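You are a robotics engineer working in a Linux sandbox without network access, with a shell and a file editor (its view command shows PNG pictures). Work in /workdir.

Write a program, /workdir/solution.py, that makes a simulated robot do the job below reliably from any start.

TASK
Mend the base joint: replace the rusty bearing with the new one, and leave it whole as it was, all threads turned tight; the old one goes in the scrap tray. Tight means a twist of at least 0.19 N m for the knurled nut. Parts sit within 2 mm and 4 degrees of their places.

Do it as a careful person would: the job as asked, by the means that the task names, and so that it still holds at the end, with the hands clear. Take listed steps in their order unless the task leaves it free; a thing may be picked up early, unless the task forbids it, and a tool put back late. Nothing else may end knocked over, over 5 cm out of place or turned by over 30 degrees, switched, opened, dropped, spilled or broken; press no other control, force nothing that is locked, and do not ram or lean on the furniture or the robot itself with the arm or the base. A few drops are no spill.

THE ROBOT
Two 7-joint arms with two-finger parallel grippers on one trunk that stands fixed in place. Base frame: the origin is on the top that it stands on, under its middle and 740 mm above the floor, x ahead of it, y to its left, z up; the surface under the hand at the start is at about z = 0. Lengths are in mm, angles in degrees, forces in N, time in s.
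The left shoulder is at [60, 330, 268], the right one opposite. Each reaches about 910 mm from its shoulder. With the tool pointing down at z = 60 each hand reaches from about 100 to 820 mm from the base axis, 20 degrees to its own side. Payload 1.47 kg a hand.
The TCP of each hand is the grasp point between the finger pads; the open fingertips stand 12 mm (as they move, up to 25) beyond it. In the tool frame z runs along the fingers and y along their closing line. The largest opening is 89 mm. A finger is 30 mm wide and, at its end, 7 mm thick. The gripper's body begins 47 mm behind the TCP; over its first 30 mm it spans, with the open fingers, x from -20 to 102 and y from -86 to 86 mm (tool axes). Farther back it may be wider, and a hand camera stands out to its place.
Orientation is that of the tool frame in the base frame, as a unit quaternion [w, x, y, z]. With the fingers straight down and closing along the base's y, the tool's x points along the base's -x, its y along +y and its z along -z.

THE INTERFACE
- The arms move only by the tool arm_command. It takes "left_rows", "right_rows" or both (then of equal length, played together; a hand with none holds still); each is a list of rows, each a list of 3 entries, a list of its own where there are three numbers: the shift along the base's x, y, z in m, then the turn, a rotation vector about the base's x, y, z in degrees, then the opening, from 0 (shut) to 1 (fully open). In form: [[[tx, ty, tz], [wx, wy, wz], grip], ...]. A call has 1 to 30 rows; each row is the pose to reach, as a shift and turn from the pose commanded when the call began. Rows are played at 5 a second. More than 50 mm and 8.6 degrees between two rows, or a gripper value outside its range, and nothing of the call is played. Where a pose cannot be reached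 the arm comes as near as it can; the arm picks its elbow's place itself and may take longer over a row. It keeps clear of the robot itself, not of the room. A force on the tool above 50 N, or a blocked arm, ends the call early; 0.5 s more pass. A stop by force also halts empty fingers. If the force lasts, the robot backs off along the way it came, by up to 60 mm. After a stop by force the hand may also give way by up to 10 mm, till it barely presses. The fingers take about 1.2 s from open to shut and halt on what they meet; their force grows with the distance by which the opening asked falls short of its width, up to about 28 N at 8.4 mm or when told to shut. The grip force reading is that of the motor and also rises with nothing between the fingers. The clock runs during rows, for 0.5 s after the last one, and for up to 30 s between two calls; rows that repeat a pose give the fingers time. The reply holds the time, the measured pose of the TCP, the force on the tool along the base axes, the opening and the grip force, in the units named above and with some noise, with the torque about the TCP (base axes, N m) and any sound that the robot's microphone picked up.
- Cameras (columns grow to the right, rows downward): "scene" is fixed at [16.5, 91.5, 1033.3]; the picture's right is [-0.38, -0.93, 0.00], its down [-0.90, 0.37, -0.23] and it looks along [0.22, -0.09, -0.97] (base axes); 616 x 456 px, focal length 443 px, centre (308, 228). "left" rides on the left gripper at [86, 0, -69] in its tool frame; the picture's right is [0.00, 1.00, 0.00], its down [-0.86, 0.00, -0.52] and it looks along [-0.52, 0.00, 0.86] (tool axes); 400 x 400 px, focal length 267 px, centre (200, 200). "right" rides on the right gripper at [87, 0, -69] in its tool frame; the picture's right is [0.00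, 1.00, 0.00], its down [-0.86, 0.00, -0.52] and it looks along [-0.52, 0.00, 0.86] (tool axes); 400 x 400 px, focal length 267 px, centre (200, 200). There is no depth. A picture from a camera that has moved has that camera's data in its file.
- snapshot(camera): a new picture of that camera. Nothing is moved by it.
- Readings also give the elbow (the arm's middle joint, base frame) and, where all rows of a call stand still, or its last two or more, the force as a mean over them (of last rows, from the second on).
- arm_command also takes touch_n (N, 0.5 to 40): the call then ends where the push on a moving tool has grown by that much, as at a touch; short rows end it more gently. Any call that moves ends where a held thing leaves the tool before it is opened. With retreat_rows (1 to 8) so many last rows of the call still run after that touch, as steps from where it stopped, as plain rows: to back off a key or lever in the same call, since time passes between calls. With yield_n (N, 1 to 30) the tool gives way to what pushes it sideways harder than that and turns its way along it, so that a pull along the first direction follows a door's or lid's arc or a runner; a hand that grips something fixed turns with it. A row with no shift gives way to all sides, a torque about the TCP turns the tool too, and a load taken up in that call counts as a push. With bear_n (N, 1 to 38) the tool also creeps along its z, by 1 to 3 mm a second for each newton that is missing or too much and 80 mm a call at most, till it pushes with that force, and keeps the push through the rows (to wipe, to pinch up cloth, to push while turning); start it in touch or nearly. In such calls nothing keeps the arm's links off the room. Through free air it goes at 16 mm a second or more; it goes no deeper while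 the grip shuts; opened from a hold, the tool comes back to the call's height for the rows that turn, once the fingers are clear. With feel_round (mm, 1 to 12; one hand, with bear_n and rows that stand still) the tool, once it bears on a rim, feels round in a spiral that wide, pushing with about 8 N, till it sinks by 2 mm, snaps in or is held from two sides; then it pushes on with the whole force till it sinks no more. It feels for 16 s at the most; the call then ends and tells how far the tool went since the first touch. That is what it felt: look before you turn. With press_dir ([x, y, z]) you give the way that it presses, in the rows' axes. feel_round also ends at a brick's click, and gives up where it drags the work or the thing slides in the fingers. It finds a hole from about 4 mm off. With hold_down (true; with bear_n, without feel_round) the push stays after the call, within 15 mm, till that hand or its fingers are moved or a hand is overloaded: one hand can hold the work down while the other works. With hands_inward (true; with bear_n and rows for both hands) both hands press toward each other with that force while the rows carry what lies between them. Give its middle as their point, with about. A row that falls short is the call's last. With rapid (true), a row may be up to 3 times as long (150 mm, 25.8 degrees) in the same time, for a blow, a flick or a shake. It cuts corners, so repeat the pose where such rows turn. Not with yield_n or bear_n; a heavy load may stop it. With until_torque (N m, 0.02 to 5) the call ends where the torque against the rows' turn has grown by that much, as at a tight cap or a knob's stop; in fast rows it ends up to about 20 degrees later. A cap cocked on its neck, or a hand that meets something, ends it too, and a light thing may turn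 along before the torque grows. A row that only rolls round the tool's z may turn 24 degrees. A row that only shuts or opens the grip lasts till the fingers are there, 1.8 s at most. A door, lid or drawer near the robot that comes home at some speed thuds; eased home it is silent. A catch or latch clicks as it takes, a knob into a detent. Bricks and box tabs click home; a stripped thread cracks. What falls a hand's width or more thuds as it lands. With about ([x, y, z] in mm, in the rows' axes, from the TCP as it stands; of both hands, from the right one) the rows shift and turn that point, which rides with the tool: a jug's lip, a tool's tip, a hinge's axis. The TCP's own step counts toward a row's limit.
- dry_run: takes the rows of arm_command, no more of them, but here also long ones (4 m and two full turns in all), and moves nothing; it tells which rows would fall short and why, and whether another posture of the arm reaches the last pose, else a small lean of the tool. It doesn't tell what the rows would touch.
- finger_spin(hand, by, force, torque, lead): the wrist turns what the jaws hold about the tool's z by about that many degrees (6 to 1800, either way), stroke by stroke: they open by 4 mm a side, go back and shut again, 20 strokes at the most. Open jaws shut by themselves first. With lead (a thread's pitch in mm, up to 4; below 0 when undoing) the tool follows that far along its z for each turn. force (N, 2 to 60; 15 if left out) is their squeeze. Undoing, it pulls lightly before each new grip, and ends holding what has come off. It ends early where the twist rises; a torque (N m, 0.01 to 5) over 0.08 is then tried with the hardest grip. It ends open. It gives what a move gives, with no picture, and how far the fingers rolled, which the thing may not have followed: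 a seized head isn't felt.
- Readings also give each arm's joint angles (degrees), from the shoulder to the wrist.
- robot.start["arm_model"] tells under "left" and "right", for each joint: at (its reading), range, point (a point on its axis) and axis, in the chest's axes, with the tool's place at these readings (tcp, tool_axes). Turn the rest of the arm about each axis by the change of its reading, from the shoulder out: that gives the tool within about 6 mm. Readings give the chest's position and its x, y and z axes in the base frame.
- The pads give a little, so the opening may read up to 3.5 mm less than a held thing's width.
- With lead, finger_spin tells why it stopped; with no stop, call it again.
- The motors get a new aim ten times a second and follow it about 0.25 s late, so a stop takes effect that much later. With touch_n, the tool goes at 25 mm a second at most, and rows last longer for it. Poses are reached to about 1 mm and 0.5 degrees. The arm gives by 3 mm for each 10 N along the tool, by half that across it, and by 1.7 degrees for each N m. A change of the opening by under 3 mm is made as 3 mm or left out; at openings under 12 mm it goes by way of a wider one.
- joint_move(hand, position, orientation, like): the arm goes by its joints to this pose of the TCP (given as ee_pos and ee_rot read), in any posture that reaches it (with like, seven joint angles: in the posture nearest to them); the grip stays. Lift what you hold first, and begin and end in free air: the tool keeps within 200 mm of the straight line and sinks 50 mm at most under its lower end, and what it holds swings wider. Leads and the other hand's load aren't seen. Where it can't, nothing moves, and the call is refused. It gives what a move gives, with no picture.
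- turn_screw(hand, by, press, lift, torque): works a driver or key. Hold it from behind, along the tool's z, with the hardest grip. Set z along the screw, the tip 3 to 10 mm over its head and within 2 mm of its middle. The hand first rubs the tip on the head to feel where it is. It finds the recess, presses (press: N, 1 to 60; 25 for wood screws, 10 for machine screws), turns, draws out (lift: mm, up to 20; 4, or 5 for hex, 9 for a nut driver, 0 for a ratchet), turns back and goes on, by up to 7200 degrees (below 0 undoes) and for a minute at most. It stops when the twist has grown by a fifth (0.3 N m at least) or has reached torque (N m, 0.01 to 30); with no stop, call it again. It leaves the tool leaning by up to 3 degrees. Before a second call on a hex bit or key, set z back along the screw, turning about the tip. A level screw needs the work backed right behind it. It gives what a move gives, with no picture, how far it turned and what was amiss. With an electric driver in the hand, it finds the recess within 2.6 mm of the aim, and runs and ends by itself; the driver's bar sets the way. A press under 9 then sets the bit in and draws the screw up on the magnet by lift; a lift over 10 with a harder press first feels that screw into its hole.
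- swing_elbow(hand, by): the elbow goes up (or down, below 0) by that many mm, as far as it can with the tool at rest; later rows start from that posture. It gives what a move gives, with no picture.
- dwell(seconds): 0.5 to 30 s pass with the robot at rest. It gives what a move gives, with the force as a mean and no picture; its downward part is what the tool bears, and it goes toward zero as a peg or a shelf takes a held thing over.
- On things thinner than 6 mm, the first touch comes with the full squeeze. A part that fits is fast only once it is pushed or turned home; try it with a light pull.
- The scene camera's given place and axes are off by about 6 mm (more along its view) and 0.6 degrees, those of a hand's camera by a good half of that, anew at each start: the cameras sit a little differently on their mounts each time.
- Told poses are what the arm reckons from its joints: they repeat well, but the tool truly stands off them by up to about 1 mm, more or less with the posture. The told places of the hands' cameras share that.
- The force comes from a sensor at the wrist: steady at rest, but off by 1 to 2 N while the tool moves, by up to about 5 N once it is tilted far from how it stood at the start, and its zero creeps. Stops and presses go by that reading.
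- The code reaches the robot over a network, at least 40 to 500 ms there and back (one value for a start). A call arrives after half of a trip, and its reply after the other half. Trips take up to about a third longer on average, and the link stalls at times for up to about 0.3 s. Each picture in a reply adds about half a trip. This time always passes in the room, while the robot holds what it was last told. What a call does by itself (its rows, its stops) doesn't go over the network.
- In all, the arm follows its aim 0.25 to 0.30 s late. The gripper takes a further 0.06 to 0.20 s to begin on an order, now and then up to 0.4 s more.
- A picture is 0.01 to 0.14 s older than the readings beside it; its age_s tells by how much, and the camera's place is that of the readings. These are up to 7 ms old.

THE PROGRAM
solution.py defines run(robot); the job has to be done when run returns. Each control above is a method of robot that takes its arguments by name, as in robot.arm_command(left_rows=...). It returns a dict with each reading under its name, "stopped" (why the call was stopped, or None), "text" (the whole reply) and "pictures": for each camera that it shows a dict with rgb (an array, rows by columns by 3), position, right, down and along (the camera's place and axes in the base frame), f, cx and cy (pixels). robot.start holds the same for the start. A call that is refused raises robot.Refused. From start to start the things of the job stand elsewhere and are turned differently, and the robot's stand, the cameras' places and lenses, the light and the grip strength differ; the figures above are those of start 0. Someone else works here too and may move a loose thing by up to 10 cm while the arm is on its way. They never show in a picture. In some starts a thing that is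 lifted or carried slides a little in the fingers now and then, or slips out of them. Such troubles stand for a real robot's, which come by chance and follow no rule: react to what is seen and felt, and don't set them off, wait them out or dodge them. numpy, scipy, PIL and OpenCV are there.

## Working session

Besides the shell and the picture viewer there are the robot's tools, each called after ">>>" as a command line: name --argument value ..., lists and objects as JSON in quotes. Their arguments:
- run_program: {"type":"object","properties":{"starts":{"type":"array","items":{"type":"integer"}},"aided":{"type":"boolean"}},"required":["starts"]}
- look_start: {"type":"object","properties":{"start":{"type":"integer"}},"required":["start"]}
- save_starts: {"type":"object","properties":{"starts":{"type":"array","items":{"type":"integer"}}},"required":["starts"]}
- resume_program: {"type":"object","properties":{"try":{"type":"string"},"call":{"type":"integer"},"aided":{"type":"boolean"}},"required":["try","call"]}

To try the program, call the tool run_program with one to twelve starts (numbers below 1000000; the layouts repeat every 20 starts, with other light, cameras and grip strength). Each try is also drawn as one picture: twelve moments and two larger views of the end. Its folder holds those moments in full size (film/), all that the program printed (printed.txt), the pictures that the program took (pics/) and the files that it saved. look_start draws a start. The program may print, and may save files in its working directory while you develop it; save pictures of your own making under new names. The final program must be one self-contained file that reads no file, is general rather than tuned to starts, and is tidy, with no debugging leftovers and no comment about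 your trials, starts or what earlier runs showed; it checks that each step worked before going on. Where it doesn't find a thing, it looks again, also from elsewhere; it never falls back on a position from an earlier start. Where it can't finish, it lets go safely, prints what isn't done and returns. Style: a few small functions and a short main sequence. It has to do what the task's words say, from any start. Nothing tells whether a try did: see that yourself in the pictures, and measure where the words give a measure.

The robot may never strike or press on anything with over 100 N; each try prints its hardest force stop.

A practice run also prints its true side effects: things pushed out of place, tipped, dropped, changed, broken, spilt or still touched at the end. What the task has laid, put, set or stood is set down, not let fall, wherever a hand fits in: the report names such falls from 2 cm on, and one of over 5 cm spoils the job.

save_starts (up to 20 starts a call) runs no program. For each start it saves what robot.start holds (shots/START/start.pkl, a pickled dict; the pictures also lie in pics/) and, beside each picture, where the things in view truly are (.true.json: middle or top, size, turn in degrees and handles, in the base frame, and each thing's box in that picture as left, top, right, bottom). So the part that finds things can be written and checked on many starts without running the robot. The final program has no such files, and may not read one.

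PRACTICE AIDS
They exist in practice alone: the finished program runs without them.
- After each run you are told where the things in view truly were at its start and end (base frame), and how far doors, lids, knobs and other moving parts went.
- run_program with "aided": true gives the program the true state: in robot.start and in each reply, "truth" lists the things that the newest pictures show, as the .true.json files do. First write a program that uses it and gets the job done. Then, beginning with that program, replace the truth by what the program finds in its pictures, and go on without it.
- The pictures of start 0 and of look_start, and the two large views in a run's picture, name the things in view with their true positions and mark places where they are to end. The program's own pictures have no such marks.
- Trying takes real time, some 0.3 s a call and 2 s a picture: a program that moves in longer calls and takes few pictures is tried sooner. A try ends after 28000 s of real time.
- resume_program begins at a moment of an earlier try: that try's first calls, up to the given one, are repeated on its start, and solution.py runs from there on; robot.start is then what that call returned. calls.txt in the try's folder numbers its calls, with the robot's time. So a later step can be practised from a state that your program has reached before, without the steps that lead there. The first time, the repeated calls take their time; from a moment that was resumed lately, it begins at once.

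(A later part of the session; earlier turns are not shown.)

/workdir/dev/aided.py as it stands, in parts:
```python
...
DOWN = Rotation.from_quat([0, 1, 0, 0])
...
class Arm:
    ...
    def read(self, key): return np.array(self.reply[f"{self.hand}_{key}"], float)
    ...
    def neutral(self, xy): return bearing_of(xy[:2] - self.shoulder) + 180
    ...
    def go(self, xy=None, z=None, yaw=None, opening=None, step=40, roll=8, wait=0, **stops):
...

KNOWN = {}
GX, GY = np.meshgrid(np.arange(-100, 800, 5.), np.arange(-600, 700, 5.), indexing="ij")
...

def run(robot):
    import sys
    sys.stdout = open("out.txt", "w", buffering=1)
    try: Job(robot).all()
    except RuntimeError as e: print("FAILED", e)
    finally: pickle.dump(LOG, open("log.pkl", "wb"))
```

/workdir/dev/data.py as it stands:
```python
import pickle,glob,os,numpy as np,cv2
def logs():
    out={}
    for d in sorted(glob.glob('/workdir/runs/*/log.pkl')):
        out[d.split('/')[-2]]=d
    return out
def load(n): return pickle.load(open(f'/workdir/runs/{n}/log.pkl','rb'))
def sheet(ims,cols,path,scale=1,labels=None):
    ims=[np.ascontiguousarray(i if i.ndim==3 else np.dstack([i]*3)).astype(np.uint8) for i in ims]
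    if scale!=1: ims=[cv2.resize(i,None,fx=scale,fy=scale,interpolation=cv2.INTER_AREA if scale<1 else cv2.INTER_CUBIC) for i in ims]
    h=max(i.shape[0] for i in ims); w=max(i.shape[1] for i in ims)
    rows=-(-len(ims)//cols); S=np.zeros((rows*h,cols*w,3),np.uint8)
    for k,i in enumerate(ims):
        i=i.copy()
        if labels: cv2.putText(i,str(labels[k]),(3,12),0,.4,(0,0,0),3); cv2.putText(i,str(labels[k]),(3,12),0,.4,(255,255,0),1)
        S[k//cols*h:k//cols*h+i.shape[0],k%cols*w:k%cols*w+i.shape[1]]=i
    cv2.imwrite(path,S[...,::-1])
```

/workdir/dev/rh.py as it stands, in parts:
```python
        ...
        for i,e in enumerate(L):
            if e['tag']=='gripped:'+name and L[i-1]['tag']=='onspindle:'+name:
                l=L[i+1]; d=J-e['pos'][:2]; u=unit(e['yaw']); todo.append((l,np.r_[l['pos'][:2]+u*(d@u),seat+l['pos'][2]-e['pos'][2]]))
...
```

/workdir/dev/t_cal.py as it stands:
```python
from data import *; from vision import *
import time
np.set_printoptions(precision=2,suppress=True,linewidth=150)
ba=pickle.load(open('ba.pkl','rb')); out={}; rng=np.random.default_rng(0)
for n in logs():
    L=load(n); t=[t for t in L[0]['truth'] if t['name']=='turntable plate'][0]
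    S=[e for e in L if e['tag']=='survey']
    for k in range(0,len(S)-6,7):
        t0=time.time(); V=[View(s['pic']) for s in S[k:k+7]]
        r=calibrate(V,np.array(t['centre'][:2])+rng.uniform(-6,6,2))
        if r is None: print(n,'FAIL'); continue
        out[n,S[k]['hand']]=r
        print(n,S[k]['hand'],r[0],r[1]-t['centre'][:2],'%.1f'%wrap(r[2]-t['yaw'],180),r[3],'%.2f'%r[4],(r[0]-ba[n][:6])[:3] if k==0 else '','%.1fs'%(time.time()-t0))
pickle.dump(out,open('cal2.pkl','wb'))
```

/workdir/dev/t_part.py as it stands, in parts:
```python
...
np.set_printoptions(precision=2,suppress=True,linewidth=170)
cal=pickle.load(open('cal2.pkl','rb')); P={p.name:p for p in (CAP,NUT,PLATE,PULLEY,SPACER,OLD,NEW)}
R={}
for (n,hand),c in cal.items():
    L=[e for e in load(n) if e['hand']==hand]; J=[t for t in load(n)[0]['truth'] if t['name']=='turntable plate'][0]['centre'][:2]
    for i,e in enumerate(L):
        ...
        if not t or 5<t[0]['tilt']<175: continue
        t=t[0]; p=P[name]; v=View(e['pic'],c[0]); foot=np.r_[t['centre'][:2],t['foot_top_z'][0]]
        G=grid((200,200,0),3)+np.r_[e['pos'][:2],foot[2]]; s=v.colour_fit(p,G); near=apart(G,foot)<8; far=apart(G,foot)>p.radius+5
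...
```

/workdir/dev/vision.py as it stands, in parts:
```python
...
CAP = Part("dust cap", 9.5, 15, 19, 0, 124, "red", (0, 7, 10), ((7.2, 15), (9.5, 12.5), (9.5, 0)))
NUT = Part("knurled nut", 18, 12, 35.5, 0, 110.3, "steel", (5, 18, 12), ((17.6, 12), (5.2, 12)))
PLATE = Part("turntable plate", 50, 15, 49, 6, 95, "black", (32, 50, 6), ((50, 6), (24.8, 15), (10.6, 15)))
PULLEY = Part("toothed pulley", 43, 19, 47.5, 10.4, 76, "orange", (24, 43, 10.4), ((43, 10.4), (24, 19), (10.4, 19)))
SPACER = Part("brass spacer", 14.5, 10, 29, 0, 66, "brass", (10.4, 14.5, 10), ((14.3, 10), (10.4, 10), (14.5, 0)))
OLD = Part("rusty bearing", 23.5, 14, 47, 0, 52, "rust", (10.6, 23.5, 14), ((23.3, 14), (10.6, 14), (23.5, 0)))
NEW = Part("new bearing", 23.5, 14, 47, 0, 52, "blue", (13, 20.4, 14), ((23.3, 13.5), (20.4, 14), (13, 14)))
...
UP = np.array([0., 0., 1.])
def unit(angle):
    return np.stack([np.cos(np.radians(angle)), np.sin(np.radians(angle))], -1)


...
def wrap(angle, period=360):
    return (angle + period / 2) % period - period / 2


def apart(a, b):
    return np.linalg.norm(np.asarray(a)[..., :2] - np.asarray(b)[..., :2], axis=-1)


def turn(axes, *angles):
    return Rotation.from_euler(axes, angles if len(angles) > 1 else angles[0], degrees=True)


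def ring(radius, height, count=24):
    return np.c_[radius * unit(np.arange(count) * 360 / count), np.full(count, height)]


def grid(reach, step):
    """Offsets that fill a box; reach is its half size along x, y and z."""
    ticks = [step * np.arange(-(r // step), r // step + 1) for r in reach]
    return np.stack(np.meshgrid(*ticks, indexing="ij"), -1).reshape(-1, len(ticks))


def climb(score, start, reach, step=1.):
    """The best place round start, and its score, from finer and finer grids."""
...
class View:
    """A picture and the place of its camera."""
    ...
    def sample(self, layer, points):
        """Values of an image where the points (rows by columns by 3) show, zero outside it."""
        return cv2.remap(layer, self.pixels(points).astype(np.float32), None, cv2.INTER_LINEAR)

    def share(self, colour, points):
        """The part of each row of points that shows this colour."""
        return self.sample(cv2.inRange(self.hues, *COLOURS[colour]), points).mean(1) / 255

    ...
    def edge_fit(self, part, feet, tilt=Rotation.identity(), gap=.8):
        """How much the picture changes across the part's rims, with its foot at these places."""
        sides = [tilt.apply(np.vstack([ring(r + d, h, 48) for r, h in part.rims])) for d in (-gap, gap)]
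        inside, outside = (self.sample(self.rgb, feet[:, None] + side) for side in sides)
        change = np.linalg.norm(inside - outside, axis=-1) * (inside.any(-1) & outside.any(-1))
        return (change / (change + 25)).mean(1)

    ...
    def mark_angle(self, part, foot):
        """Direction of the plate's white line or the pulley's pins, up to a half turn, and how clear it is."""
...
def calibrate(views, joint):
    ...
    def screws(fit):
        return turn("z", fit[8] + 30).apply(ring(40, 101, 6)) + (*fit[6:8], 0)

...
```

```bash
cd /workdir/dev && sed -i 's/ring(40, 101, 6)/ring(40, 102.6, 6)/' vision.py && python t_cal.py >/dev/null && python t_part.py | grep "^(" | grep look80 && cat > t_hand.py <<'E'
from data import *; from vision import *
np.set_printoptions(precision=2,suppress=True,linewidth=170)
cal=pickle.load(open('cal2.pkl','rb')); P={p.name:p for p in (CAP,NUT,PLATE,PULLEY,SPACER,OLD,NEW)}
R={};S={}
for (n,hand),c in cal.items():
    if n in('016_start14',): continue
    L=[e for e in load(n) if e['hand']==hand]; J=[t for t in load(n)[0]['truth'] if t['name']=='turntable plate'][0]['centre'][:2]
    for i,e in enumerate(L):
        tag,_,name=e['tag'].partition(':')
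        t=[t for t in e['truth'] if t['name']==name]
        if not t or 5<t[0]['tilt']<175: continue
        t=t[0]; p=P[name]; foot=np.r_[t['centre'][:2]+(c[1]-J),t['foot_top_z'][0]]; u=unit(e['yaw'])
        if tag in('lifted','carried') and abs(e['opening']-p.width)<4:
            v=View(e['pic'],c[0]); T=turn('z',e['yaw'])
            q,es=climb(lambda q:v.edge_fit(p,e['pos']+T.apply(q),gap=.5),np.r_[0,0,-29.],(6,1,9),.5)
            f=e['pos']+T.apply(q); a=(0,0)
            if p in(PLATE,PULLEY): a=v.mark_angle(p,f); a=wrap(a[0]-t['yaw'],180),a[1]
            err=T.inv().apply(f-foot); R.setdefault(name,[]).append((*err,q[1],es,*a))
            if np.linalg.norm(err)>2.5 or abs(a[0])>2: print(n,i,e['tag'],err,'%.2f'%es,np.array(a))
        if tag=='onspindle' and apart(t['centre'],J)<4:
            v=View(e['pic'],c[0]); zs=np.arange(-25,25,.25); F=np.r_[c[1],foot[2]]+zs[:,None]*UP; s=v.edge_fit(p,F); k=abs(zs)<2.5
            inner,outer,h=p.face; ins=v.share(p.colour,F[len(zs)//2][None,None]+ring((inner+outer)/2,h))[0]; a=(0,0)
            if p in(PLATE,PULLEY): a=v.mark_angle(p,F[len(zs)//2]); a=wrap(a[0]-t['yaw'],180),a[1]
            S.setdefault(name,[]).append((zs[s.argmax()],s[k].max(),s[abs(zs)>4].max(),ins,*a))
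for k,r in R.items():
    r=np.array(r); print(k,len(r),'err',np.median(r[:,:4],0),r[:,:4].std(0),'e',np.percentile(r[:,4],[0,10,50]),'ang',r[:,5].std().round(1),np.percentile(r[:,6],[0,10,50]))
for k,r in S.items():
    r=np.array(r); print('S',k,len(r),'dz',np.percentile(r[:,0],[0,10,50,90,100]),'e',np.percentile(r[:,1],[0,50]),'margin',np.percentile(r[:,1]-r[:,2],[0,50]),'in',np.percentile(r[:,3],[0,50]),'ang',np.percentile(abs(r[:,4]),[50,90,100]),np.percentile(r[:,5],[0,50]))
E
python t_hand.py | tail -50
```

```text
('brass spacer', 'look80') 18 err [ 0.07 -0.02] [0.56 0.52] c [0.62 0.89 1.  ] e [0.58 0.62 0.7 ] other 0.21 0.08 ang 0.0 0.0
('dust cap', 'look80') 16 err [-0.1   0.06] [0.35 0.5 ] c [1. 1. 1.] e [0.55 0.57 0.61] other 1.0 0.46 ang 0.0 0.0
('knurled nut', 'look80') 17 err [0.15 0.  ] [0.57 0.41] c [0.85 0.93 1.  ] e [0.58 0.65 0.76] other 0.56 0.24 ang 0.0 0.0
('new bearing', 'look80') 11 err [-0.26  1.01] [0.76 2.33] c [0.13 0.96 1.  ] e [0.27 0.65 0.72] other 1.0 0.76 ang 0.0 0.0
('rusty bearing', 'look80') 1 err [ 0.03 -0.38] [0. 0.] c [1. 1. 1.] e [0.53 0.53 0.53] other 0.1 0.03 ang 0.0 0.0
('toothed pulley', 'look80') 17 err [-0.22 -0.1 ] [0.47 0.52] c [0.85 0.96 1.  ] e [0.66 0.67 0.71] other 0.31 0.09 ang 1.4 60.0
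('turntable plate', 'look80') 19 err [-0.31 -0.13] [0.56 0.44] c [0.4  0.73 0.98] e [0.75 0.8  0.86] other 0.45 0.09 ang 0.4 86.0
016_start17 29 carried:brass spacer [ 3.91 -0.19 -2.77] 0.58 [0 0]
016_start17 47 lifted:brass spacer [ 3.79  0.26 -3.42] 0.59 [0 0]
016_start17 48 carried:brass spacer [ 2.15 -0.39 -2.19] 0.57 [0 0]
016_start17 54 lifted:toothed pulley [ 0.36  0.69 -0.78] 0.57 [-3.61 46.32]
016_start17 55 carried:toothed pulley [-0.02 -0.47 -0.09] 0.58 [-5.12 38.21]
016_start17 68 lifted:knurled nut [ 2.25  0.55 -1.17] 0.61 [0 0]
016_start17 74 lifted:dust cap [ 2.03  0.3  -2.67] 0.57 [0 0]
016_start18 9 lifted:dust cap [ 3.44  0.25 -2.13] 0.55 [0 0]
016_start18 10 carried:dust cap [ 2.97  0.79 -2.08] 0.56 [0 0]
016_start18 13 lifted:knurled nut [ 3.34 -0.21 -1.64] 0.67 [0 0]
016_start18 14 carried:knurled nut [ 2.53 -0.75 -0.53] 0.64 [0 0]
016_start18 23 lifted:toothed pulley [ 0.84  0.22 -0.5 ] 0.62 [-2.75 38.04]
016_start18 24 carried:toothed pulley [-0.12 -0.41  0.27] 0.67 [-3.63 85.95]
016_start5 23 lifted:toothed pulley [-0.43  0.23  0.19] 0.67 [-4.96 61.25]
016_start5 24 carried:toothed pulley [0.04 0.16 0.56] 0.63 [-4.13 58.71]
016_start5 54 lifted:toothed pulley [-0.31  0.15  0.53] 0.62 [-2.8  53.61]
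016_start5 55 carried:toothed pulley [-0.44  0.16  1.33] 0.64 [-4.11 45.05]
016_start7 9 lifted:dust cap [ 2.54 -0.09 -2.54] 0.51 [0 0]
016_start7 10 carried:dust cap [ 2.72  0.13 -2.59] 0.50 [0 0]
016_start7 14 carried:knurled nut [ 2.6  -0.34 -2.03] 0.66 [0 0]
016_start7 28 lifted:brass spacer [ 1.73 -0.14 -1.9 ] 0.60 [0 0]
016_start7 29 carried:brass spacer [ 2.59 -0.48 -2.44] 0.54 [0 0]
016_start7 69 carried:knurled nut [ 3.22 -0.15 -1.09] 0.62 [0 0]
016_start7 74 lifted:dust cap [ 2.33  0.4  -2.36] 0.51 [0 0]
016_start7 75 carried:dust cap [ 3.46  0.11 -2.47] 0.50 [0 0]
016_start8 10 carried:dust cap [ 2.5   0.69 -1.32] 0.59 [0 0]
016_start8 13 lifted:knurled nut [ 3.14 -0.09 -1.4 ] 0.73 [0 0]
016_start8 14 carried:knurled nut [ 3.03  0.05 -1.86] 0.72 [0 0]
016_start8 23 lifted:toothed pulley [-0.21 -0.12 -0.06] 0.61 [-3.85 59.26]
016_start8 29 carried:brass spacer [ 3.06  0.74 -2.28] 0.64 [0 0]
016_start8 47 lifted:brass spacer [ 1.71  0.15 -2.04] 0.63 [0 0]
016_start8 48 carried:brass spacer [ 1.96 -0.03 -2.79] 0.66 [0 0]
016_start8 55 carried:toothed pulley [-0.46 -0.4  -0.4 ] 0.63 [-3.38 56.4 ]
016_start8 69 carried:knurled nut [ 2.3  -0.09 -2.24] 0.71 [0 0]
016_start8 74 lifted:dust cap [ 2.22  0.32 -1.73] 0.61 [0 0]
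016_start8 75 carried:dust cap [ 1.96  0.01 -2.14] 0.55 [0 0]
dust cap 68 err [ 1.86  0.12 -1.74  0.  ] [0.99 0.39 1.4  0.81] e [0.41 0.51 0.56] ang 0.0 [0. 0. 0.]
knurled nut 68 err [ 2.3   0.04 -1.21 -0.17] [0.81 0.42 0.87 0.79] e [0.5  0.61 0.69] ang 0.0 [0. 0. 0.]
turntable plate 68 err [-0.2  -0.02  0.25 -0.06] [0.46 0.44 0.4  0.67] e [0.58 0.67 0.73] ang 0.4 [29.28 38.38 70.1 ]
toothed pulley 67 err [-0.06  0.01 -0.03 -0.22] [0.39 0.45 0.44 0.61] e [0.51 0.56 0.62] ang 2.2 [27.27 37.97 56.95]
brass spacer 70 err [ 1.13  0.06 -0.78 -0.14] [1.08 0.49 1.29 0.72] e [0.51 0.56 0.64] ang 0.0 [0. 0. 0.]
rusty bearing 35 err [ 0.56 -0.09 -0.57 -0.39] [0.68 0.45 0.48 0.65] e [0.42 0.45 0.51] ang 0.0 [0. 0. 0.]
new bearing 20 err [ 0.63  0.17 -0.04 -0.61] [0.57 0.41 0.52 0.66] e [0.6  0.66 0.7 ] ang 0.0 [0. 0. 0.]
S dust cap 45 dz [-0.25  0.    0.75  1.    1.5 ] e [0.52 0.58] margin [0.04 0.1 ] in [1. 1.] ang [0. 0. 0.] [0. 0.]
S knurled nut 34 dz [-2.25 -1.    0.    1.35  2.25] e [0.48 0.61] margin [0.06 0.15] in [0.58 1.  ] ang [0. 0. 0.] [0. 0.]
S turntable plate 33 dz [-1.25 -0.75 -0.25  0.5   0.75] e [0.75 0.8 ] margin [0.27 0.32] in [0.62 0.77] ang [0.13 0.5  0.86] [109.15 139.82]
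S toothed pulley 34 dz [-1.75 -0.92  0.    0.42  1.  ] e [0.57 0.62] margin [0.1  0.18] in [0.92 0.96] ang [ 1.21 86.5  88.23] [18.45 72.77]
S brass spacer 35 dz [-3.25 -1.25 -0.5   0.5   1.5 ] e [0.56 0.64] margin [0.   0.06] in [0.6  0.71] ang [0. 0. 0.] [0. 0.]
S rusty bearing 18 dz [-1.75 -0.57  0.38  1.    1.5 ] e [0.41 0.49] margin [0.04 0.07] in [0.76 0.82] ang [0. 0. 0.] [0. 0.]
S new bearing 10 dz [-1.5  -1.5   0.25  1.27  1.5 ] e [0.7  0.73] margin [0.07 0.11] in [0.75 0.75] ang [0. 0. 0.] [0. 0.]
```

```bash
cd /workdir/dev && cat > t_map.py <<'E'
from data import *; from vision import *
cal=pickle.load(open('cal2.pkl','rb')); ims=[];lab=[]
CELLS=(grid((450,550,0),5)+(350,50,0)).reshape(181,221,3)
for (n,hand),c in cal.items():
    if n in('014_start0','016_start8'): continue
    L=load(n); S=[e for e in L if e['tag']=='survey'][:7]
    V=[View(s['pic'],c[0]) for s in S]
    votes=sum((v.sample(cv2.inRange(v.hues,*COLOURS['table']),CELLS)>200)*1 for v in V)
    I=np.dstack([np.choose(np.minimum(votes,3),[0,110,200,255])]*3).astype(np.uint8); I=np.ascontiguousarray(I)
    for t in L[0]['truth']:
        if t['name'] in('base joint leaflet','scrap tray','grease carton','new bearing'):
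            b=cv2.boxPoints(((t['centre'][0],t['centre'][1]),t['size'][:2],t['yaw'])); b=((b-CELLS[0,0,:2])/5)[:,::-1]
            cv2.polylines(I,[b.round().astype(np.int32)],True,(255,0,0))
    ims.append(I[::-1,::-1]); lab.append(n)
sheet(ims,5,'/tmp/a.png',1.7,lab)
E
python t_map.py
```

```text
(no output)
```

View /tmp/a.png

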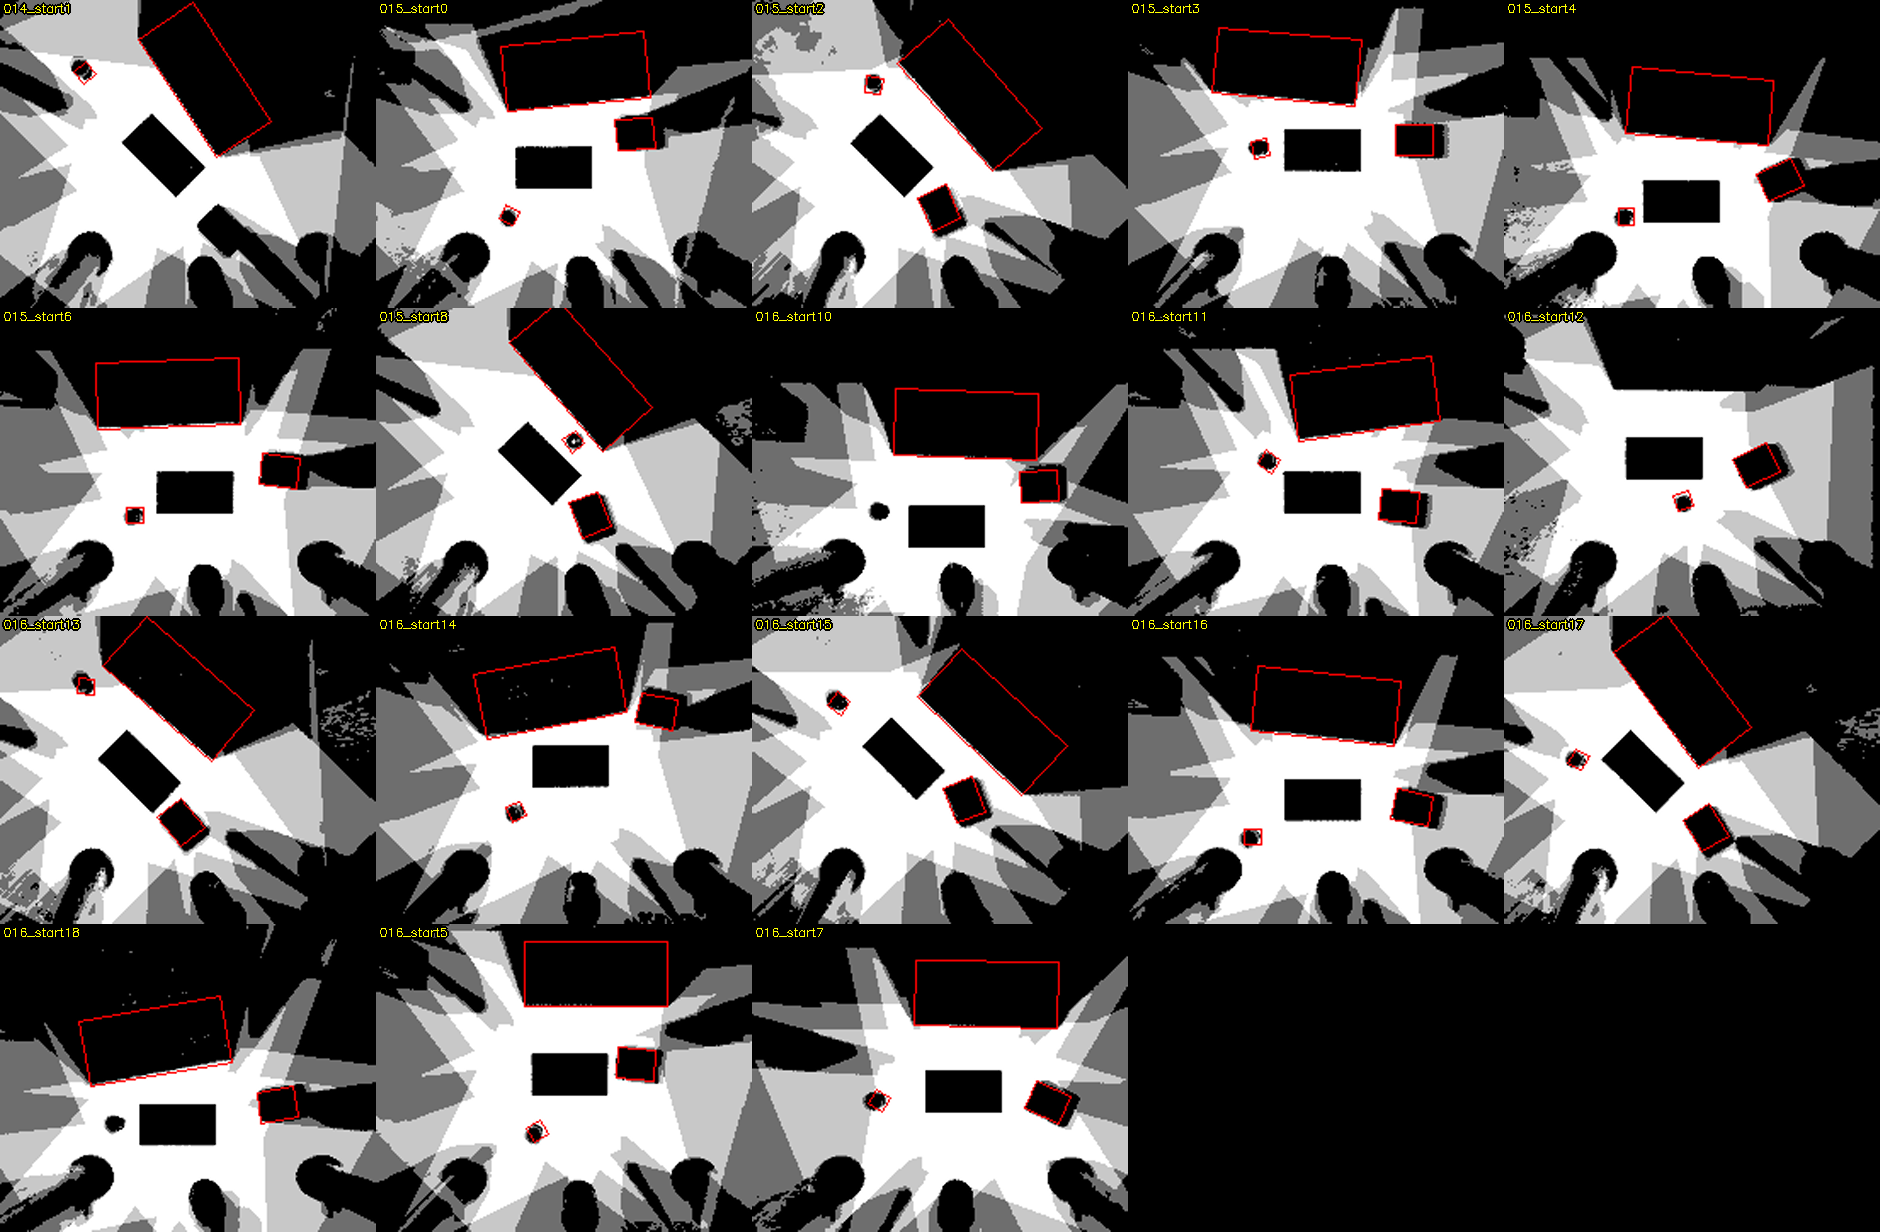

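```bash
cd /workdir && python - <<'E'
s=open('dev/aided.py').read()
s=s[:s.index('KNOWN = {}')]+'''
def run(robot):
    import sys
    sys.stdout = open("out.txt", "w", buffering=1)
    L, R = Arm(robot, "left"), Arm(robot, "right")
    print(robot.start["arm_model"]["left"]["range"])
    R.go(z=400); R.go(R.shoulder + 300 * unit(-60), 400, R.neutral(R.shoulder + 300 * unit(-60)))
    def dry(arm, xy, yaw, lean, z=24):
        R0 = Rotation.from_euler("z", arm.yaw, degrees=True) * DOWN
        R1 = Rotation.from_euler("ZY", [yaw, 180 + lean], degrees=True)
        w = (R1 * R0.inv()).as_rotvec(degrees=True)
        rows = [[[0, 0, 0], [0, 0, yaw - arm.yaw], 1], [[0, 0, 0], list(w), 1]] + [[list((np.r_[xy, h] - arm.aim) / 1000), list(w), 1] for h in (120, z)]
        t = robot.dry_run(**{arm.hand + "_rows": rows})["text"]
        return t
    for az in (-45, 30):
        p = L.shoulder + 260 * unit(az); L.go(z=330); L.go(p, 330, L.neutral(p)); L.go(z=185)
        print("az", az, L.read("joint angles"))
        for lean, w in ((0, 0), (-10, 0), (-20, 0), (-28, 0), (-20, 40), (25, 170), (25, -170), (25, 140)):
            o = []
            for r in (115, 135, 155, 175, 195):
                t = dry(L, L.shoulder + r * unit(az), L.yaw + w, lean); o.append("ok" if "every row" in t else t[:70] if r == 135 else "--")
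            print(lean, w, o)
    for lean in (0, 20, 35, 60):
        print(lean, [(r, "every row" in dry(L, L.shoulder + r * unit(30), L.yaw, lean)) for r in (300, 400, 500, 680, 720, 760, 800)])
    L.go(z=400); B = np.array([153., 235.])
    p = np.array([260., 120.]); 
    for az in (75, 100, 130):
        q = L.shoulder + 330 * unit(az); L.go(q, 400, L.neutral(q))
        if az == 75: R.go(p, 400, R.neutral(p))
        print("left at", az, L.read("joint angles"), [(w, "every row" in dry(R, B, R.neutral(B) + w, 0)) for w in (-120, -90, -45, 0, 45, 90, 120)])
'''
open('solution.py','w').write(s)
E
```

```text
(no output)
```

>>> run_program --starts '[16]' --aided true

```text
start 16: the program ran to its end; ended at 91 s after 142 calls; force stops 0; side effects: none; picture: runs/017_start16/film.png
truly, at the start (base frame, mm): new bearing middle [153.0, 235.0, 7.0], turned -2.0 degrees; turntable plate middle [260.0, 30.0, 103.0], turned -90.0 degrees; knurled nut middle [260.0, 30.0, 117.0], turned -90.0 degrees; dust cap middle [260.0, 30.0, 132.0], turned -90.0 degrees; joint scrap top [239.0, -234.0, 4.0], turned -102.0 degrees; base joint leaflet middle [538.0, 19.0, 133.0], turned -96.0 degrees; scrap tray middle [239.0, -234.0, 11.0], turned -102.0 degrees
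truly, at the end (base frame, mm): new bearing middle [153.0, 235.0, 7.0], turned -2.0 degrees; turntable plate middle [260.0, 30.0, 103.0], turned -90.0 degrees; knurled nut middle [260.0, 30.0, 117.0], turned -90.0 degrees; dust cap middle [260.0, 30.0, 132.0], turned -90.0 degrees; joint scrap top [239.0, -234.0, 4.0], turned -102.0 degrees; base joint leaflet middle [538.0, 19.0, 133.0], turned -96.0 degrees
```

```bash
cd /workdir && cat $(ls -d runs/* | tail -1)/out.txt | cut -c1-260
```

```text
[[-175.0, 175.0], [-116.0, 118.0], [-175.0, 175.0], [-3.0, 181.0], [-175.0, 175.0], [-95.0, 178.0], [-175.0, 175.0]]
az -45 [ 35.9 -41.8   8.7 159.    6.3  62.8  -5.8]
0 0 ['--', 'left hand would fall short: row 4 (row 4: joint 2, 4 at its end (1 is ', '--', '--', 'ok']
-10 0 ['--', 'ok', 'ok', 'ok', 'ok']
-20 0 ['ok', 'ok', 'ok', 'ok', 'ok']
-28 0 ['ok', 'ok', 'ok', 'ok', 'ok']
-20 40 ['--', 'ok', 'ok', 'ok', 'ok']
25 170 ['--', 'ok', 'ok', 'ok', 'ok']
25 -170 ['--', 'ok', 'ok', 'ok', 'ok']
25 140 ['--', 'ok', 'ok', 'ok', 'ok']
az 30 [ -2.4 -45.5 -25.3 158.4 -19.3  65.7  17.4]
0 0 ['--', 'left hand would fall short: row 4 (row 4: joint 2, 4 at its end (1 is ', '--', '--', 'ok']
-10 0 ['--', 'ok', 'ok', 'ok', 'ok']
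-20 0 ['ok', 'ok', 'ok', 'ok', 'ok']
-28 0 ['ok', 'ok', 'ok', 'ok', 'ok']
-20 40 ['--', 'ok', 'ok', 'ok', 'ok']
25 170 ['--', 'left hand would fall short: row 4 (row 4: the arm would meet the robot', 'ok', 'ok', 'ok']
25 -170 ['--', 'left hand would fall short: row 4 (row 4: the arm would meet the robot', 'ok', 'ok', 'ok']
25 140 ['--', 'ok', 'ok', 'ok', 'ok']
0 [(300, True), (400, True), (500, True), (680, True), (720, True), (760, False), (800, False)]
20 [(300, True), (400, True), (500, True), (680, True), (720, True), (760, True), (800, True)]
35 [(300, False), (400, True), (500, True), (680, True), (720, True), (760, True), (800, True)]
60 [(300, False), (400, False), (500, False), (680, False), (720, False), (760, False), (800, False)]
left at 75 [-15.9 -38.  -36.9 112.8 -22.3  98.7  25.1] [(-120, False), (-90, False), (-45, False), (0, False), (45, False), (90, False), (120, False)]
left at 100 [-29.3 -44.5 -41.2 112.1 -28.1 102.6  32.1] [(-120, False), (-90, False), (-45, False), (0, False), (45, False), (90, False), (120, False)]
left at 130 [-46.8 -52.3 -43.5 110.7 -35.  108.7  40.3] [(-120, False), (-90, False), (-45, False), (0, False), (45, False), (90, False), (120, False)]
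```

```bash
cd /workdir && for r in runs/016_start{5,7,10,11,12,13,15,17} runs/015_start{2,3,4,6}; do echo "== $r"; grep -E "fit dust|  cap|nut on|snug|snap|fit turnt" $r/out.txt | cut -c1-130; grep -o "T [0-9.]*" $r/out.txt | tr -d 'T\n' | cut -c1-120; echo; done | head -110
```

```text
== runs/016_start5
  fit turntable plate [360.4  29.8 124. ] expected 124.1 [-0.7  0.   0.4] [ 0.4 -0.2  0. ]
  nut on at [359.9  30.4 154.5] [-0.1  0.4  0. ]
  nut on at [360.2  30.4 153.9] [0.2 0.4 0. ]
  nut on at [360.   32.  144.4] [0. 0. 0.]
  snug 8 [359.   30.2 135.3] [ 0.1 -0.1 -0.1]
  fit dust cap [361.3  29.7 154.2] expected 150.5 [-0.1 -0.4 -0.9] [-0.7 -1.3  0. ]
  fit dust cap [360.8  28.5 154.5] expected 150.5 [-0.1  0.   0.4] [-0.5 -1.2  0. ]
  fit dust cap [360.2  27.9 155.1] expected 150.5 [0.3 0.4 0.8] [-0.6 -0.6  0. ]
  fit dust cap [359.4  25.9 155.6] expected 150.5 [ 0.1 -0.9  1.4] [-0.8 -2.   0. ]
  fit dust cap [359.2  23.6 155.4] expected 150.5 [-0.3 -0.3  0.8] [-0.2 -2.3  0. ]
  cap [359.6  21.7 166.9]
 0.09 0.26 0.28 0.31

== runs/016_start7
  fit turntable plate [310.  -19.8 124.3] expected 124.1 [-0.1  0.4 -0.1] [0.  0.2 0. ]
  nut on at [310.6 -20.2 145.1] [ 0.6 -0.2  0. ]
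  snug 8 [309.8 -19.8 136.5] [-0.  -0.  -0.2]
  fit dust cap [309.7 -20.  153.9] expected 150.5 [-0.5 -0.1  0. ] [-0.3  0.   0. ]
  fit dust cap [309.9 -19.7 153.8] expected 150.5 [-0.1  0.3 -0.1] [0.2 0.3 0. ]
  fit dust cap [310.  -19.6 153.4] expected 150.5 [-0.6 -0.8  0.6] [0.1 0.1 0. ]
  fit dust cap [310.  -20.2 152.6] expected 150.5 [-1.5 -1.7 -0.4] [ 0.  -0.6  0. ]
  fit dust cap [310.1 -20.2 151.4] expected 150.5 [-1.6 -1.5  2.9] [ 0.1 -0.   0. ]
  ! 455.6 heard: snap
  cap [309.9 -20.4 163.3]
 0.27 0.21 0.14 0.23 0.32

== runs/016_start10
  fit turntable plate [160.   29.2 124.1] expected 124.1 [0.5 0.7 0.4] [ 0.  -0.8  0. ]
  nut on at [160.5  30.4 145.7] [0.5 0.4 0. ]
  snug 8 [160.4  29.9 136.4] [-0.   0.  -0.2]
  ! 499.4 heard: snap
  fit dust cap [160.3  30.1 151.1] expected 150.5 [-0.5  1.5 -1.7] [0.3 0.1 0. ]
  cap [160.7  30.2 163.5]
 0.23 0.29 0.34

== runs/016_start11
  fit turntable plate [258.6  31.2 124.1] expected 124.1 [ 0.4 -0.3 -0.7] [1.6 1.2 0. ]
  nut on at [257.2  33.3 155.4] [2.2 2.3 0. ]
  nut on at [257.8  32.5 155.4] [2.8 1.5 0. ]
  nut on at [258.   27.2 144.5] [0. 0. 0.]
  snug 8 [261.9  31.1 134.9] [ 0.1 -0.1 -0.2]
  ! 455.9 heard: snap
  fit dust cap [259.4  30.8 150.4] expected 150.5 [ 1.8 -2.1 -2.4] [4.4 3.8 0. ]
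  cap [259.6  30.3 163. ]
 0.17 0.20 0.30 0.35

== runs/016_start12
  fit turntable plate [360.5 130.1 123.7] expected 124.1 [-0.3  0.7  1. ] [0.5 0.1 0. ]
  nut on at [360.2 130.6 152.8] [0.2 0.6 0. ]
  nut on at [359.7 130.5 144.7] [-0.3  0.5  0. ]
  snug 8 [359.3 130.2 135.4] [-0.1  0.  -0.2]
  ! 457.5 heard: snap
  fit dust cap [358.9 130.6 150.4] expected 150.5 [ 0.7  2.8 -0.8] [-1.1  0.6  0. ]
  cap [358.4 129.9 163.1]
 0.07 0.24 0.29 0.34

== runs/016_start13
  fit turntable plate [346.9 191.1 124. ] expected 124.1 [ 0.4 -0.2 -0.8] [-0.1  0.1  0. ]
  nut on at [346.5 190.2 141.5] [-0.5 -0.8  0.7]
  snug 11 [343.2 190.6 133.5] [-0. -0. -0.]
  ! 617.5 heard: snap
  fit dust cap [344.1 192.2 150.6] expected 150.5 [ 1.   2.3 -0.2] [-2.9  1.2  0. ]
  cap [343.6 190.3 163.5]
 0.03 0.03 0.03 0.03 0.04 0.04 0.05 0.02 0.00 0.04 0.04 0.03 0.05 0.06 0.05 0.05 0.05 0.05 0.04 0.04 0.07 0.07 0.06 0.07

== runs/016_start15
  fit turntable plate [382.  156.  124.1] expected 124.1 [-0.3  0.   0.5] [0. 1. 0.]
  nut on at [381.9 155.1 145.8] [-0.1  0.1  0. ]
  snug 8 [381.7 155.3 135.8] [ 0.1 -0.  -0.2]
  fit dust cap [382.9 155.8 155.1] expected 150.5 [-0.1 -0.6 -0.1] [0.9 0.8 0. ]
  fit dust cap [383.2 156.3 155.1] expected 150.5 [-0.4 -0.5  0.5] [0.3 0.5 0. ]
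  fit dust cap [383.4 156.8 155.3] expected 150.5 [-0.8 -0.6  1.1] [0.2 0.5 0. ]
  fit dust cap [383.8 157.5 155.7] expected 150.5 [-0.6 -1.   1.4] [0.4 0.7 0. ]
  fit dust cap [384.8 158.2 155.6] expected 150.5 [-0.3 -0.4  1.4] [1.  0.7 0. ]
  cap [386.6 156.  168. ]
 0.20 0.25 0.30 0.34

== runs/016_start17
  fit turntable plate [346.7 191.4 124.1] expected 124.1 [-0.7  0.4  0.7] [-0.3  0.4  0. ]
  nut on at [346.5 191.8 152.8] [-0.5  0.8  0. ]
  nut on at [346.  192.3 144.9] [-1.   1.3  0. ]
  snug 8 [346.2 191.4 136. ] [ 0.  -0.1 -0.2]
  fit dust cap [346.3 191.1 153.6] expected 150.5 [-0.6  0.  -0.2] [-0.7  0.1  0. ]
  ! 515.4 heard: snap
  fit dust cap [345.7 191.7 149.8] expected 150.5 [-1.8  0.1 -0.9] [-0.6  0.6  0. ]
  cap [345.6 191.6 163. ]
 0.28 0.30 0.31

== runs/015_start2
  fit turntable plate [347.1 191.  124.3] expected 124.1 [-0.6  0.1  0. ] [0.1 0.  0. ]
  nut on at [346.6 190.5 145. ]
  snug 8 [346.4 190.8 136.2] [-0.  -0.  -0.2]
  ! 506.0 heard: snap
  fit dust cap [345.9 191.1 150.3] expected 150.5 [-1.7  1.2 -1.8] [-1.1  0.1  0. ]
  cap [346.4 191.1 163.3]
 0.24 0.32 0.35 0.35 0.27 0.21 0.06 0.35 0.59

== runs/015_start3
  fit turntable plate [360.2  30.  124.3] expected 124.1 [0.  0.1 0.3] [0.2 0.  0. ]
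  nut on at [359.9  30.3 145.5]
  snug 8 [359.5  29.8 136. ] [ 0.   0.  -0.2]
  fit dust cap [359.4  30.1 151.3] expected 150.5 [ 0.9 -0.3  0.8] [-0.6  0.1  0. ]
  ! 509.0 heard: snap
  cap [359.3  29.7 163.1]
 0.21 0.27 0.28 0.20 0.12 0.33 0.31 0.41

== runs/015_start4
  fit turntable plate [209.9  79.4 124.5] expected 124.1 [-0.1  0.5  0.4] [-0.1 -0.6  0. ]
  nut on at [209.8  80.3 144.6]
```

```bash
cd /workdir && grep -v dry runs/016_start13/out.txt | tail -24 | cut -c1-420; echo; grep -v dry runs/015_start0/out.txt | tail -16 | cut -c1-260; cd dev; python - <<'E'
from data import *
L=load('016_start13'); E=[e for e in L if 'nut' in e['tag'] or 'cap' in e['tag']][-16:]
ims=[cv2.resize(e['pic']['rgb'][130:330,100:300] if not e['tag'].startswith('look') else e['pic']['rgb'][80:280,100:300],(380,380),interpolation=cv2.INTER_CUBIC) for e in E]
sheet(ims[:12],4,'/tmp/a.png',1,[e['tag'] for e in E])
E
```

```text
  gripped turntable plate: t 361.1 rel [  0.5  -0.4 -21.5] foot -29.5 (-29.1) tilt 0 yaw -137.0 open 48.3 F [0.5 0.  0.1]
  lifted turntable plate: t 363.2 rel [  0.6   0.1 -21.2] foot -29.2 (-29.1) tilt 0 yaw -137.0 open 48.3 F [ 0.1 -0.1 -1.5]
  carried turntable plate: t 365.8 rel [  0.1   0.2 -21.7] foot -29.7 (-29.1) tilt 0 yaw -135.0 open 48.3 F [ 0.3  0.  -1.6]
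  fit turntable plate [346.9 191.1 124. ] expected 124.1 [ 0.4 -0.2 -0.8] [-0.1  0.1  0. ]
  fitted turntable plate: t 370.3 rel [  0.1  -0.1 -22. ] foot -29.0 (-29.1) tilt 0 yaw -135.0 open 48.3 F [ 0.4 -0.2 -0.8]
  -> ([347.0, 191.0, 103.0], -135.0, 0)
  gripped knurled nut: t 385.8 rel [  1.1   0.  -20.2] foot -26.2 (-25.8) tilt 0 yaw -128.0 open 35.6 F [ 0.1 -0.2  0.5]
  ! 388.0 stopped in row 4 (left hand): the held thing left the tool; the commanded pose is now the measured one
MISSED knurled nut [468.4 310.6 184.1] 0.0 {'name': 'knurled nut', 'centre': [475.0, 440.0, 6.0], 'size': [36.0, 36.0, 12.0], 'yaw': 104.0, 'tilt': 180, 'foot_top_z': [0.0, 13.0]}
  gripped knurled nut: t 402.5 rel [  0.7  -0.5 -20.2] foot -26.2 (-25.8) tilt 180 yaw 105.0 open 35.6 F [0.  0.  0.5]
  lifted knurled nut: t 404.6 rel [  1.8  -0.4 -20.1] foot -26.1 (-25.8) tilt 180 yaw 105.0 open 35.6 F [ 0.2  0.3 -0.6]
  carried knurled nut: t 407.8 rel [  1.8   0.  -20. ] foot -26.0 (-25.8) tilt 180 yaw 104.0 open 35.6 F [ 0.1  0.  -0.7]
  nut on at [346.5 190.2 141.5] [-0.5 -0.8  0.7]
  ! 557.0 stopped in row 2 (left hand): the torque grew by the amount asked; the commanded pose is now the measured one
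  snug 11 [343.2 190.6 133.5] [-0. -0. -0.]
  T 0.03  T 0.03  T 0.03  T 0.03  T 0.04  T 0.04  T 0.05  T 0.02  T 0.00  T 0.04  T 0.04  T 0.03  T 0.05  T 0.06  T 0.05  T 0.05  T 0.05  T 0.05  T 0.04  T 0.04  T 0.07  T 0.07  T 0.06  T 0.07  T 0.06  T 0.06  T 0.05  T 0.05  T 0.05  T 0.07  -> {'name': 'knurled nut', 'centre': [346.0, 191.0, 116.0], 'size': [36.0, 36.0, 12.0], 'yaw': 17.0, 'tilt': 180, 'foot_top_z': [110.0, 123.0]}
  gripped dust cap: t 608.9 rel [  1.8  -1.2 -18.2] foot -26.2 (-26.5) tilt 0 yaw -145.0 open 18.9 F [ 0.1 -0.1  0.2]
  lifted dust cap: t 611.1 rel [  2.5  -1.3 -18.7] foot -26.7 (-26.5) tilt 0 yaw -145.0 open 18.9 F [ 0.4 -0.1 -0.2]
  carried dust cap: t 614.2 rel [  2.8  -1.3 -18.7] foot -26.7 (-26.5) tilt 0 yaw -134.0 open 18.9 F [0.2 0.  0. ]
  ! 617.5 heard: snap
  fit dust cap [344.1 192.2 150.6] expected 150.5 [ 1.   2.3 -0.2] [-2.9  1.2  0. ]
  fitted dust cap: t 617.5 rel [  2.9  -1.2 -18.6] foot -26.6 (-26.5) tilt 0 yaw -134.0 open 18.9 F [ 1.   2.3 -0.2]
  -> ([347.0, 191.0, 132.0], -134.0, 0)
  cap [343.6 190.3 163.5]

  gripped knurled nut: t 461.2 rel [  0.3   0.2 -20.1] foot -26.1 (-25.8) tilt 0 yaw -92.0 open 34.6 F [-1.   0.   0.1]
  lifted knurled nut: t 463.4 rel [  0.3   0.2 -19.1] foot -26.1 (-25.8) tilt 0 yaw -92.0 open 34.6 F [-1.  -0.1 -0.6]
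  carried knurled nut: t 466.7 rel [ -0.5  -0.1 -20.3] foot -26.3 (-25.8) tilt 0 yaw -89.0 open 34.6 F [-0.6  0.  -0.5]
  nut on at [310.3  79.7 154.4]
  ! 544.3 stopped in row 4 (left hand): the held thing left the tool; the commanded pose is now the measured one
  snug 7 [311.   78.5 153.6] [ 0.1 -0.1  0. ]
  ! 548.9 left hand out of reach, approached as far as the arm can: row 7 (row 7: the arm would meet the robot's body; short by 0.0 mm and 7.0 degrees)
  ! 552.1 stopped in row 1 (left hand): the held thing left the tool; the commanded pose is now the measured one
  T 0.00  T 0.00  T 0.00  T 0.00  T 0.00  T 0.00  T -0.01  T 0.00  T 0.00  T 0.00  T 0.00  T 0.00  T 0.00  T 0.00  T -0.01  T 0.00  T 0.00  T 0.00  T 0.00  T 0.00  T 0.00  T 0.00  T 0.00  T 0.00  T -0.01  T 0.00  T 0.00  T 0.00  T 0.00  T 0.00  -> {'name': 'kn
  gripped dust cap: t 599.0 rel [ -1.2  -0.3 -18.3] foot -26.3 (-26.5) tilt 0 yaw -55.0 open 18.8 F [-0.8 -0.6  0.1]
  lifted dust cap: t 601.3 rel [ -0.5  -0.8 -18.6] foot -26.6 (-26.5) tilt 0 yaw -55.0 open 18.8 F [-1.1 -0.6 -0.3]
  carried dust cap: t 603.7 rel [ -0.2   0.1 -18.7] foot -25.7 (-26.5) tilt 0 yaw -90.0 open 18.8 F [-0.7 -0.5 -0.6]
  fit dust cap [310.5  79.3 152.2] expected 150.5 [-0.9  0.3  0.9] [ 0.5 -0.7  0. ]
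  fitted dust cap: t 607.0 rel [ -0.5   0.7 -18.2] foot -26.2 (-26.5) tilt 0 yaw -90.0 open 18.8 F [-0.9  0.3  0.9]
  -> ([310.0, 80.0, 134.0], -90.0, 0)
  cap [310.9  78.6 165. ]
```

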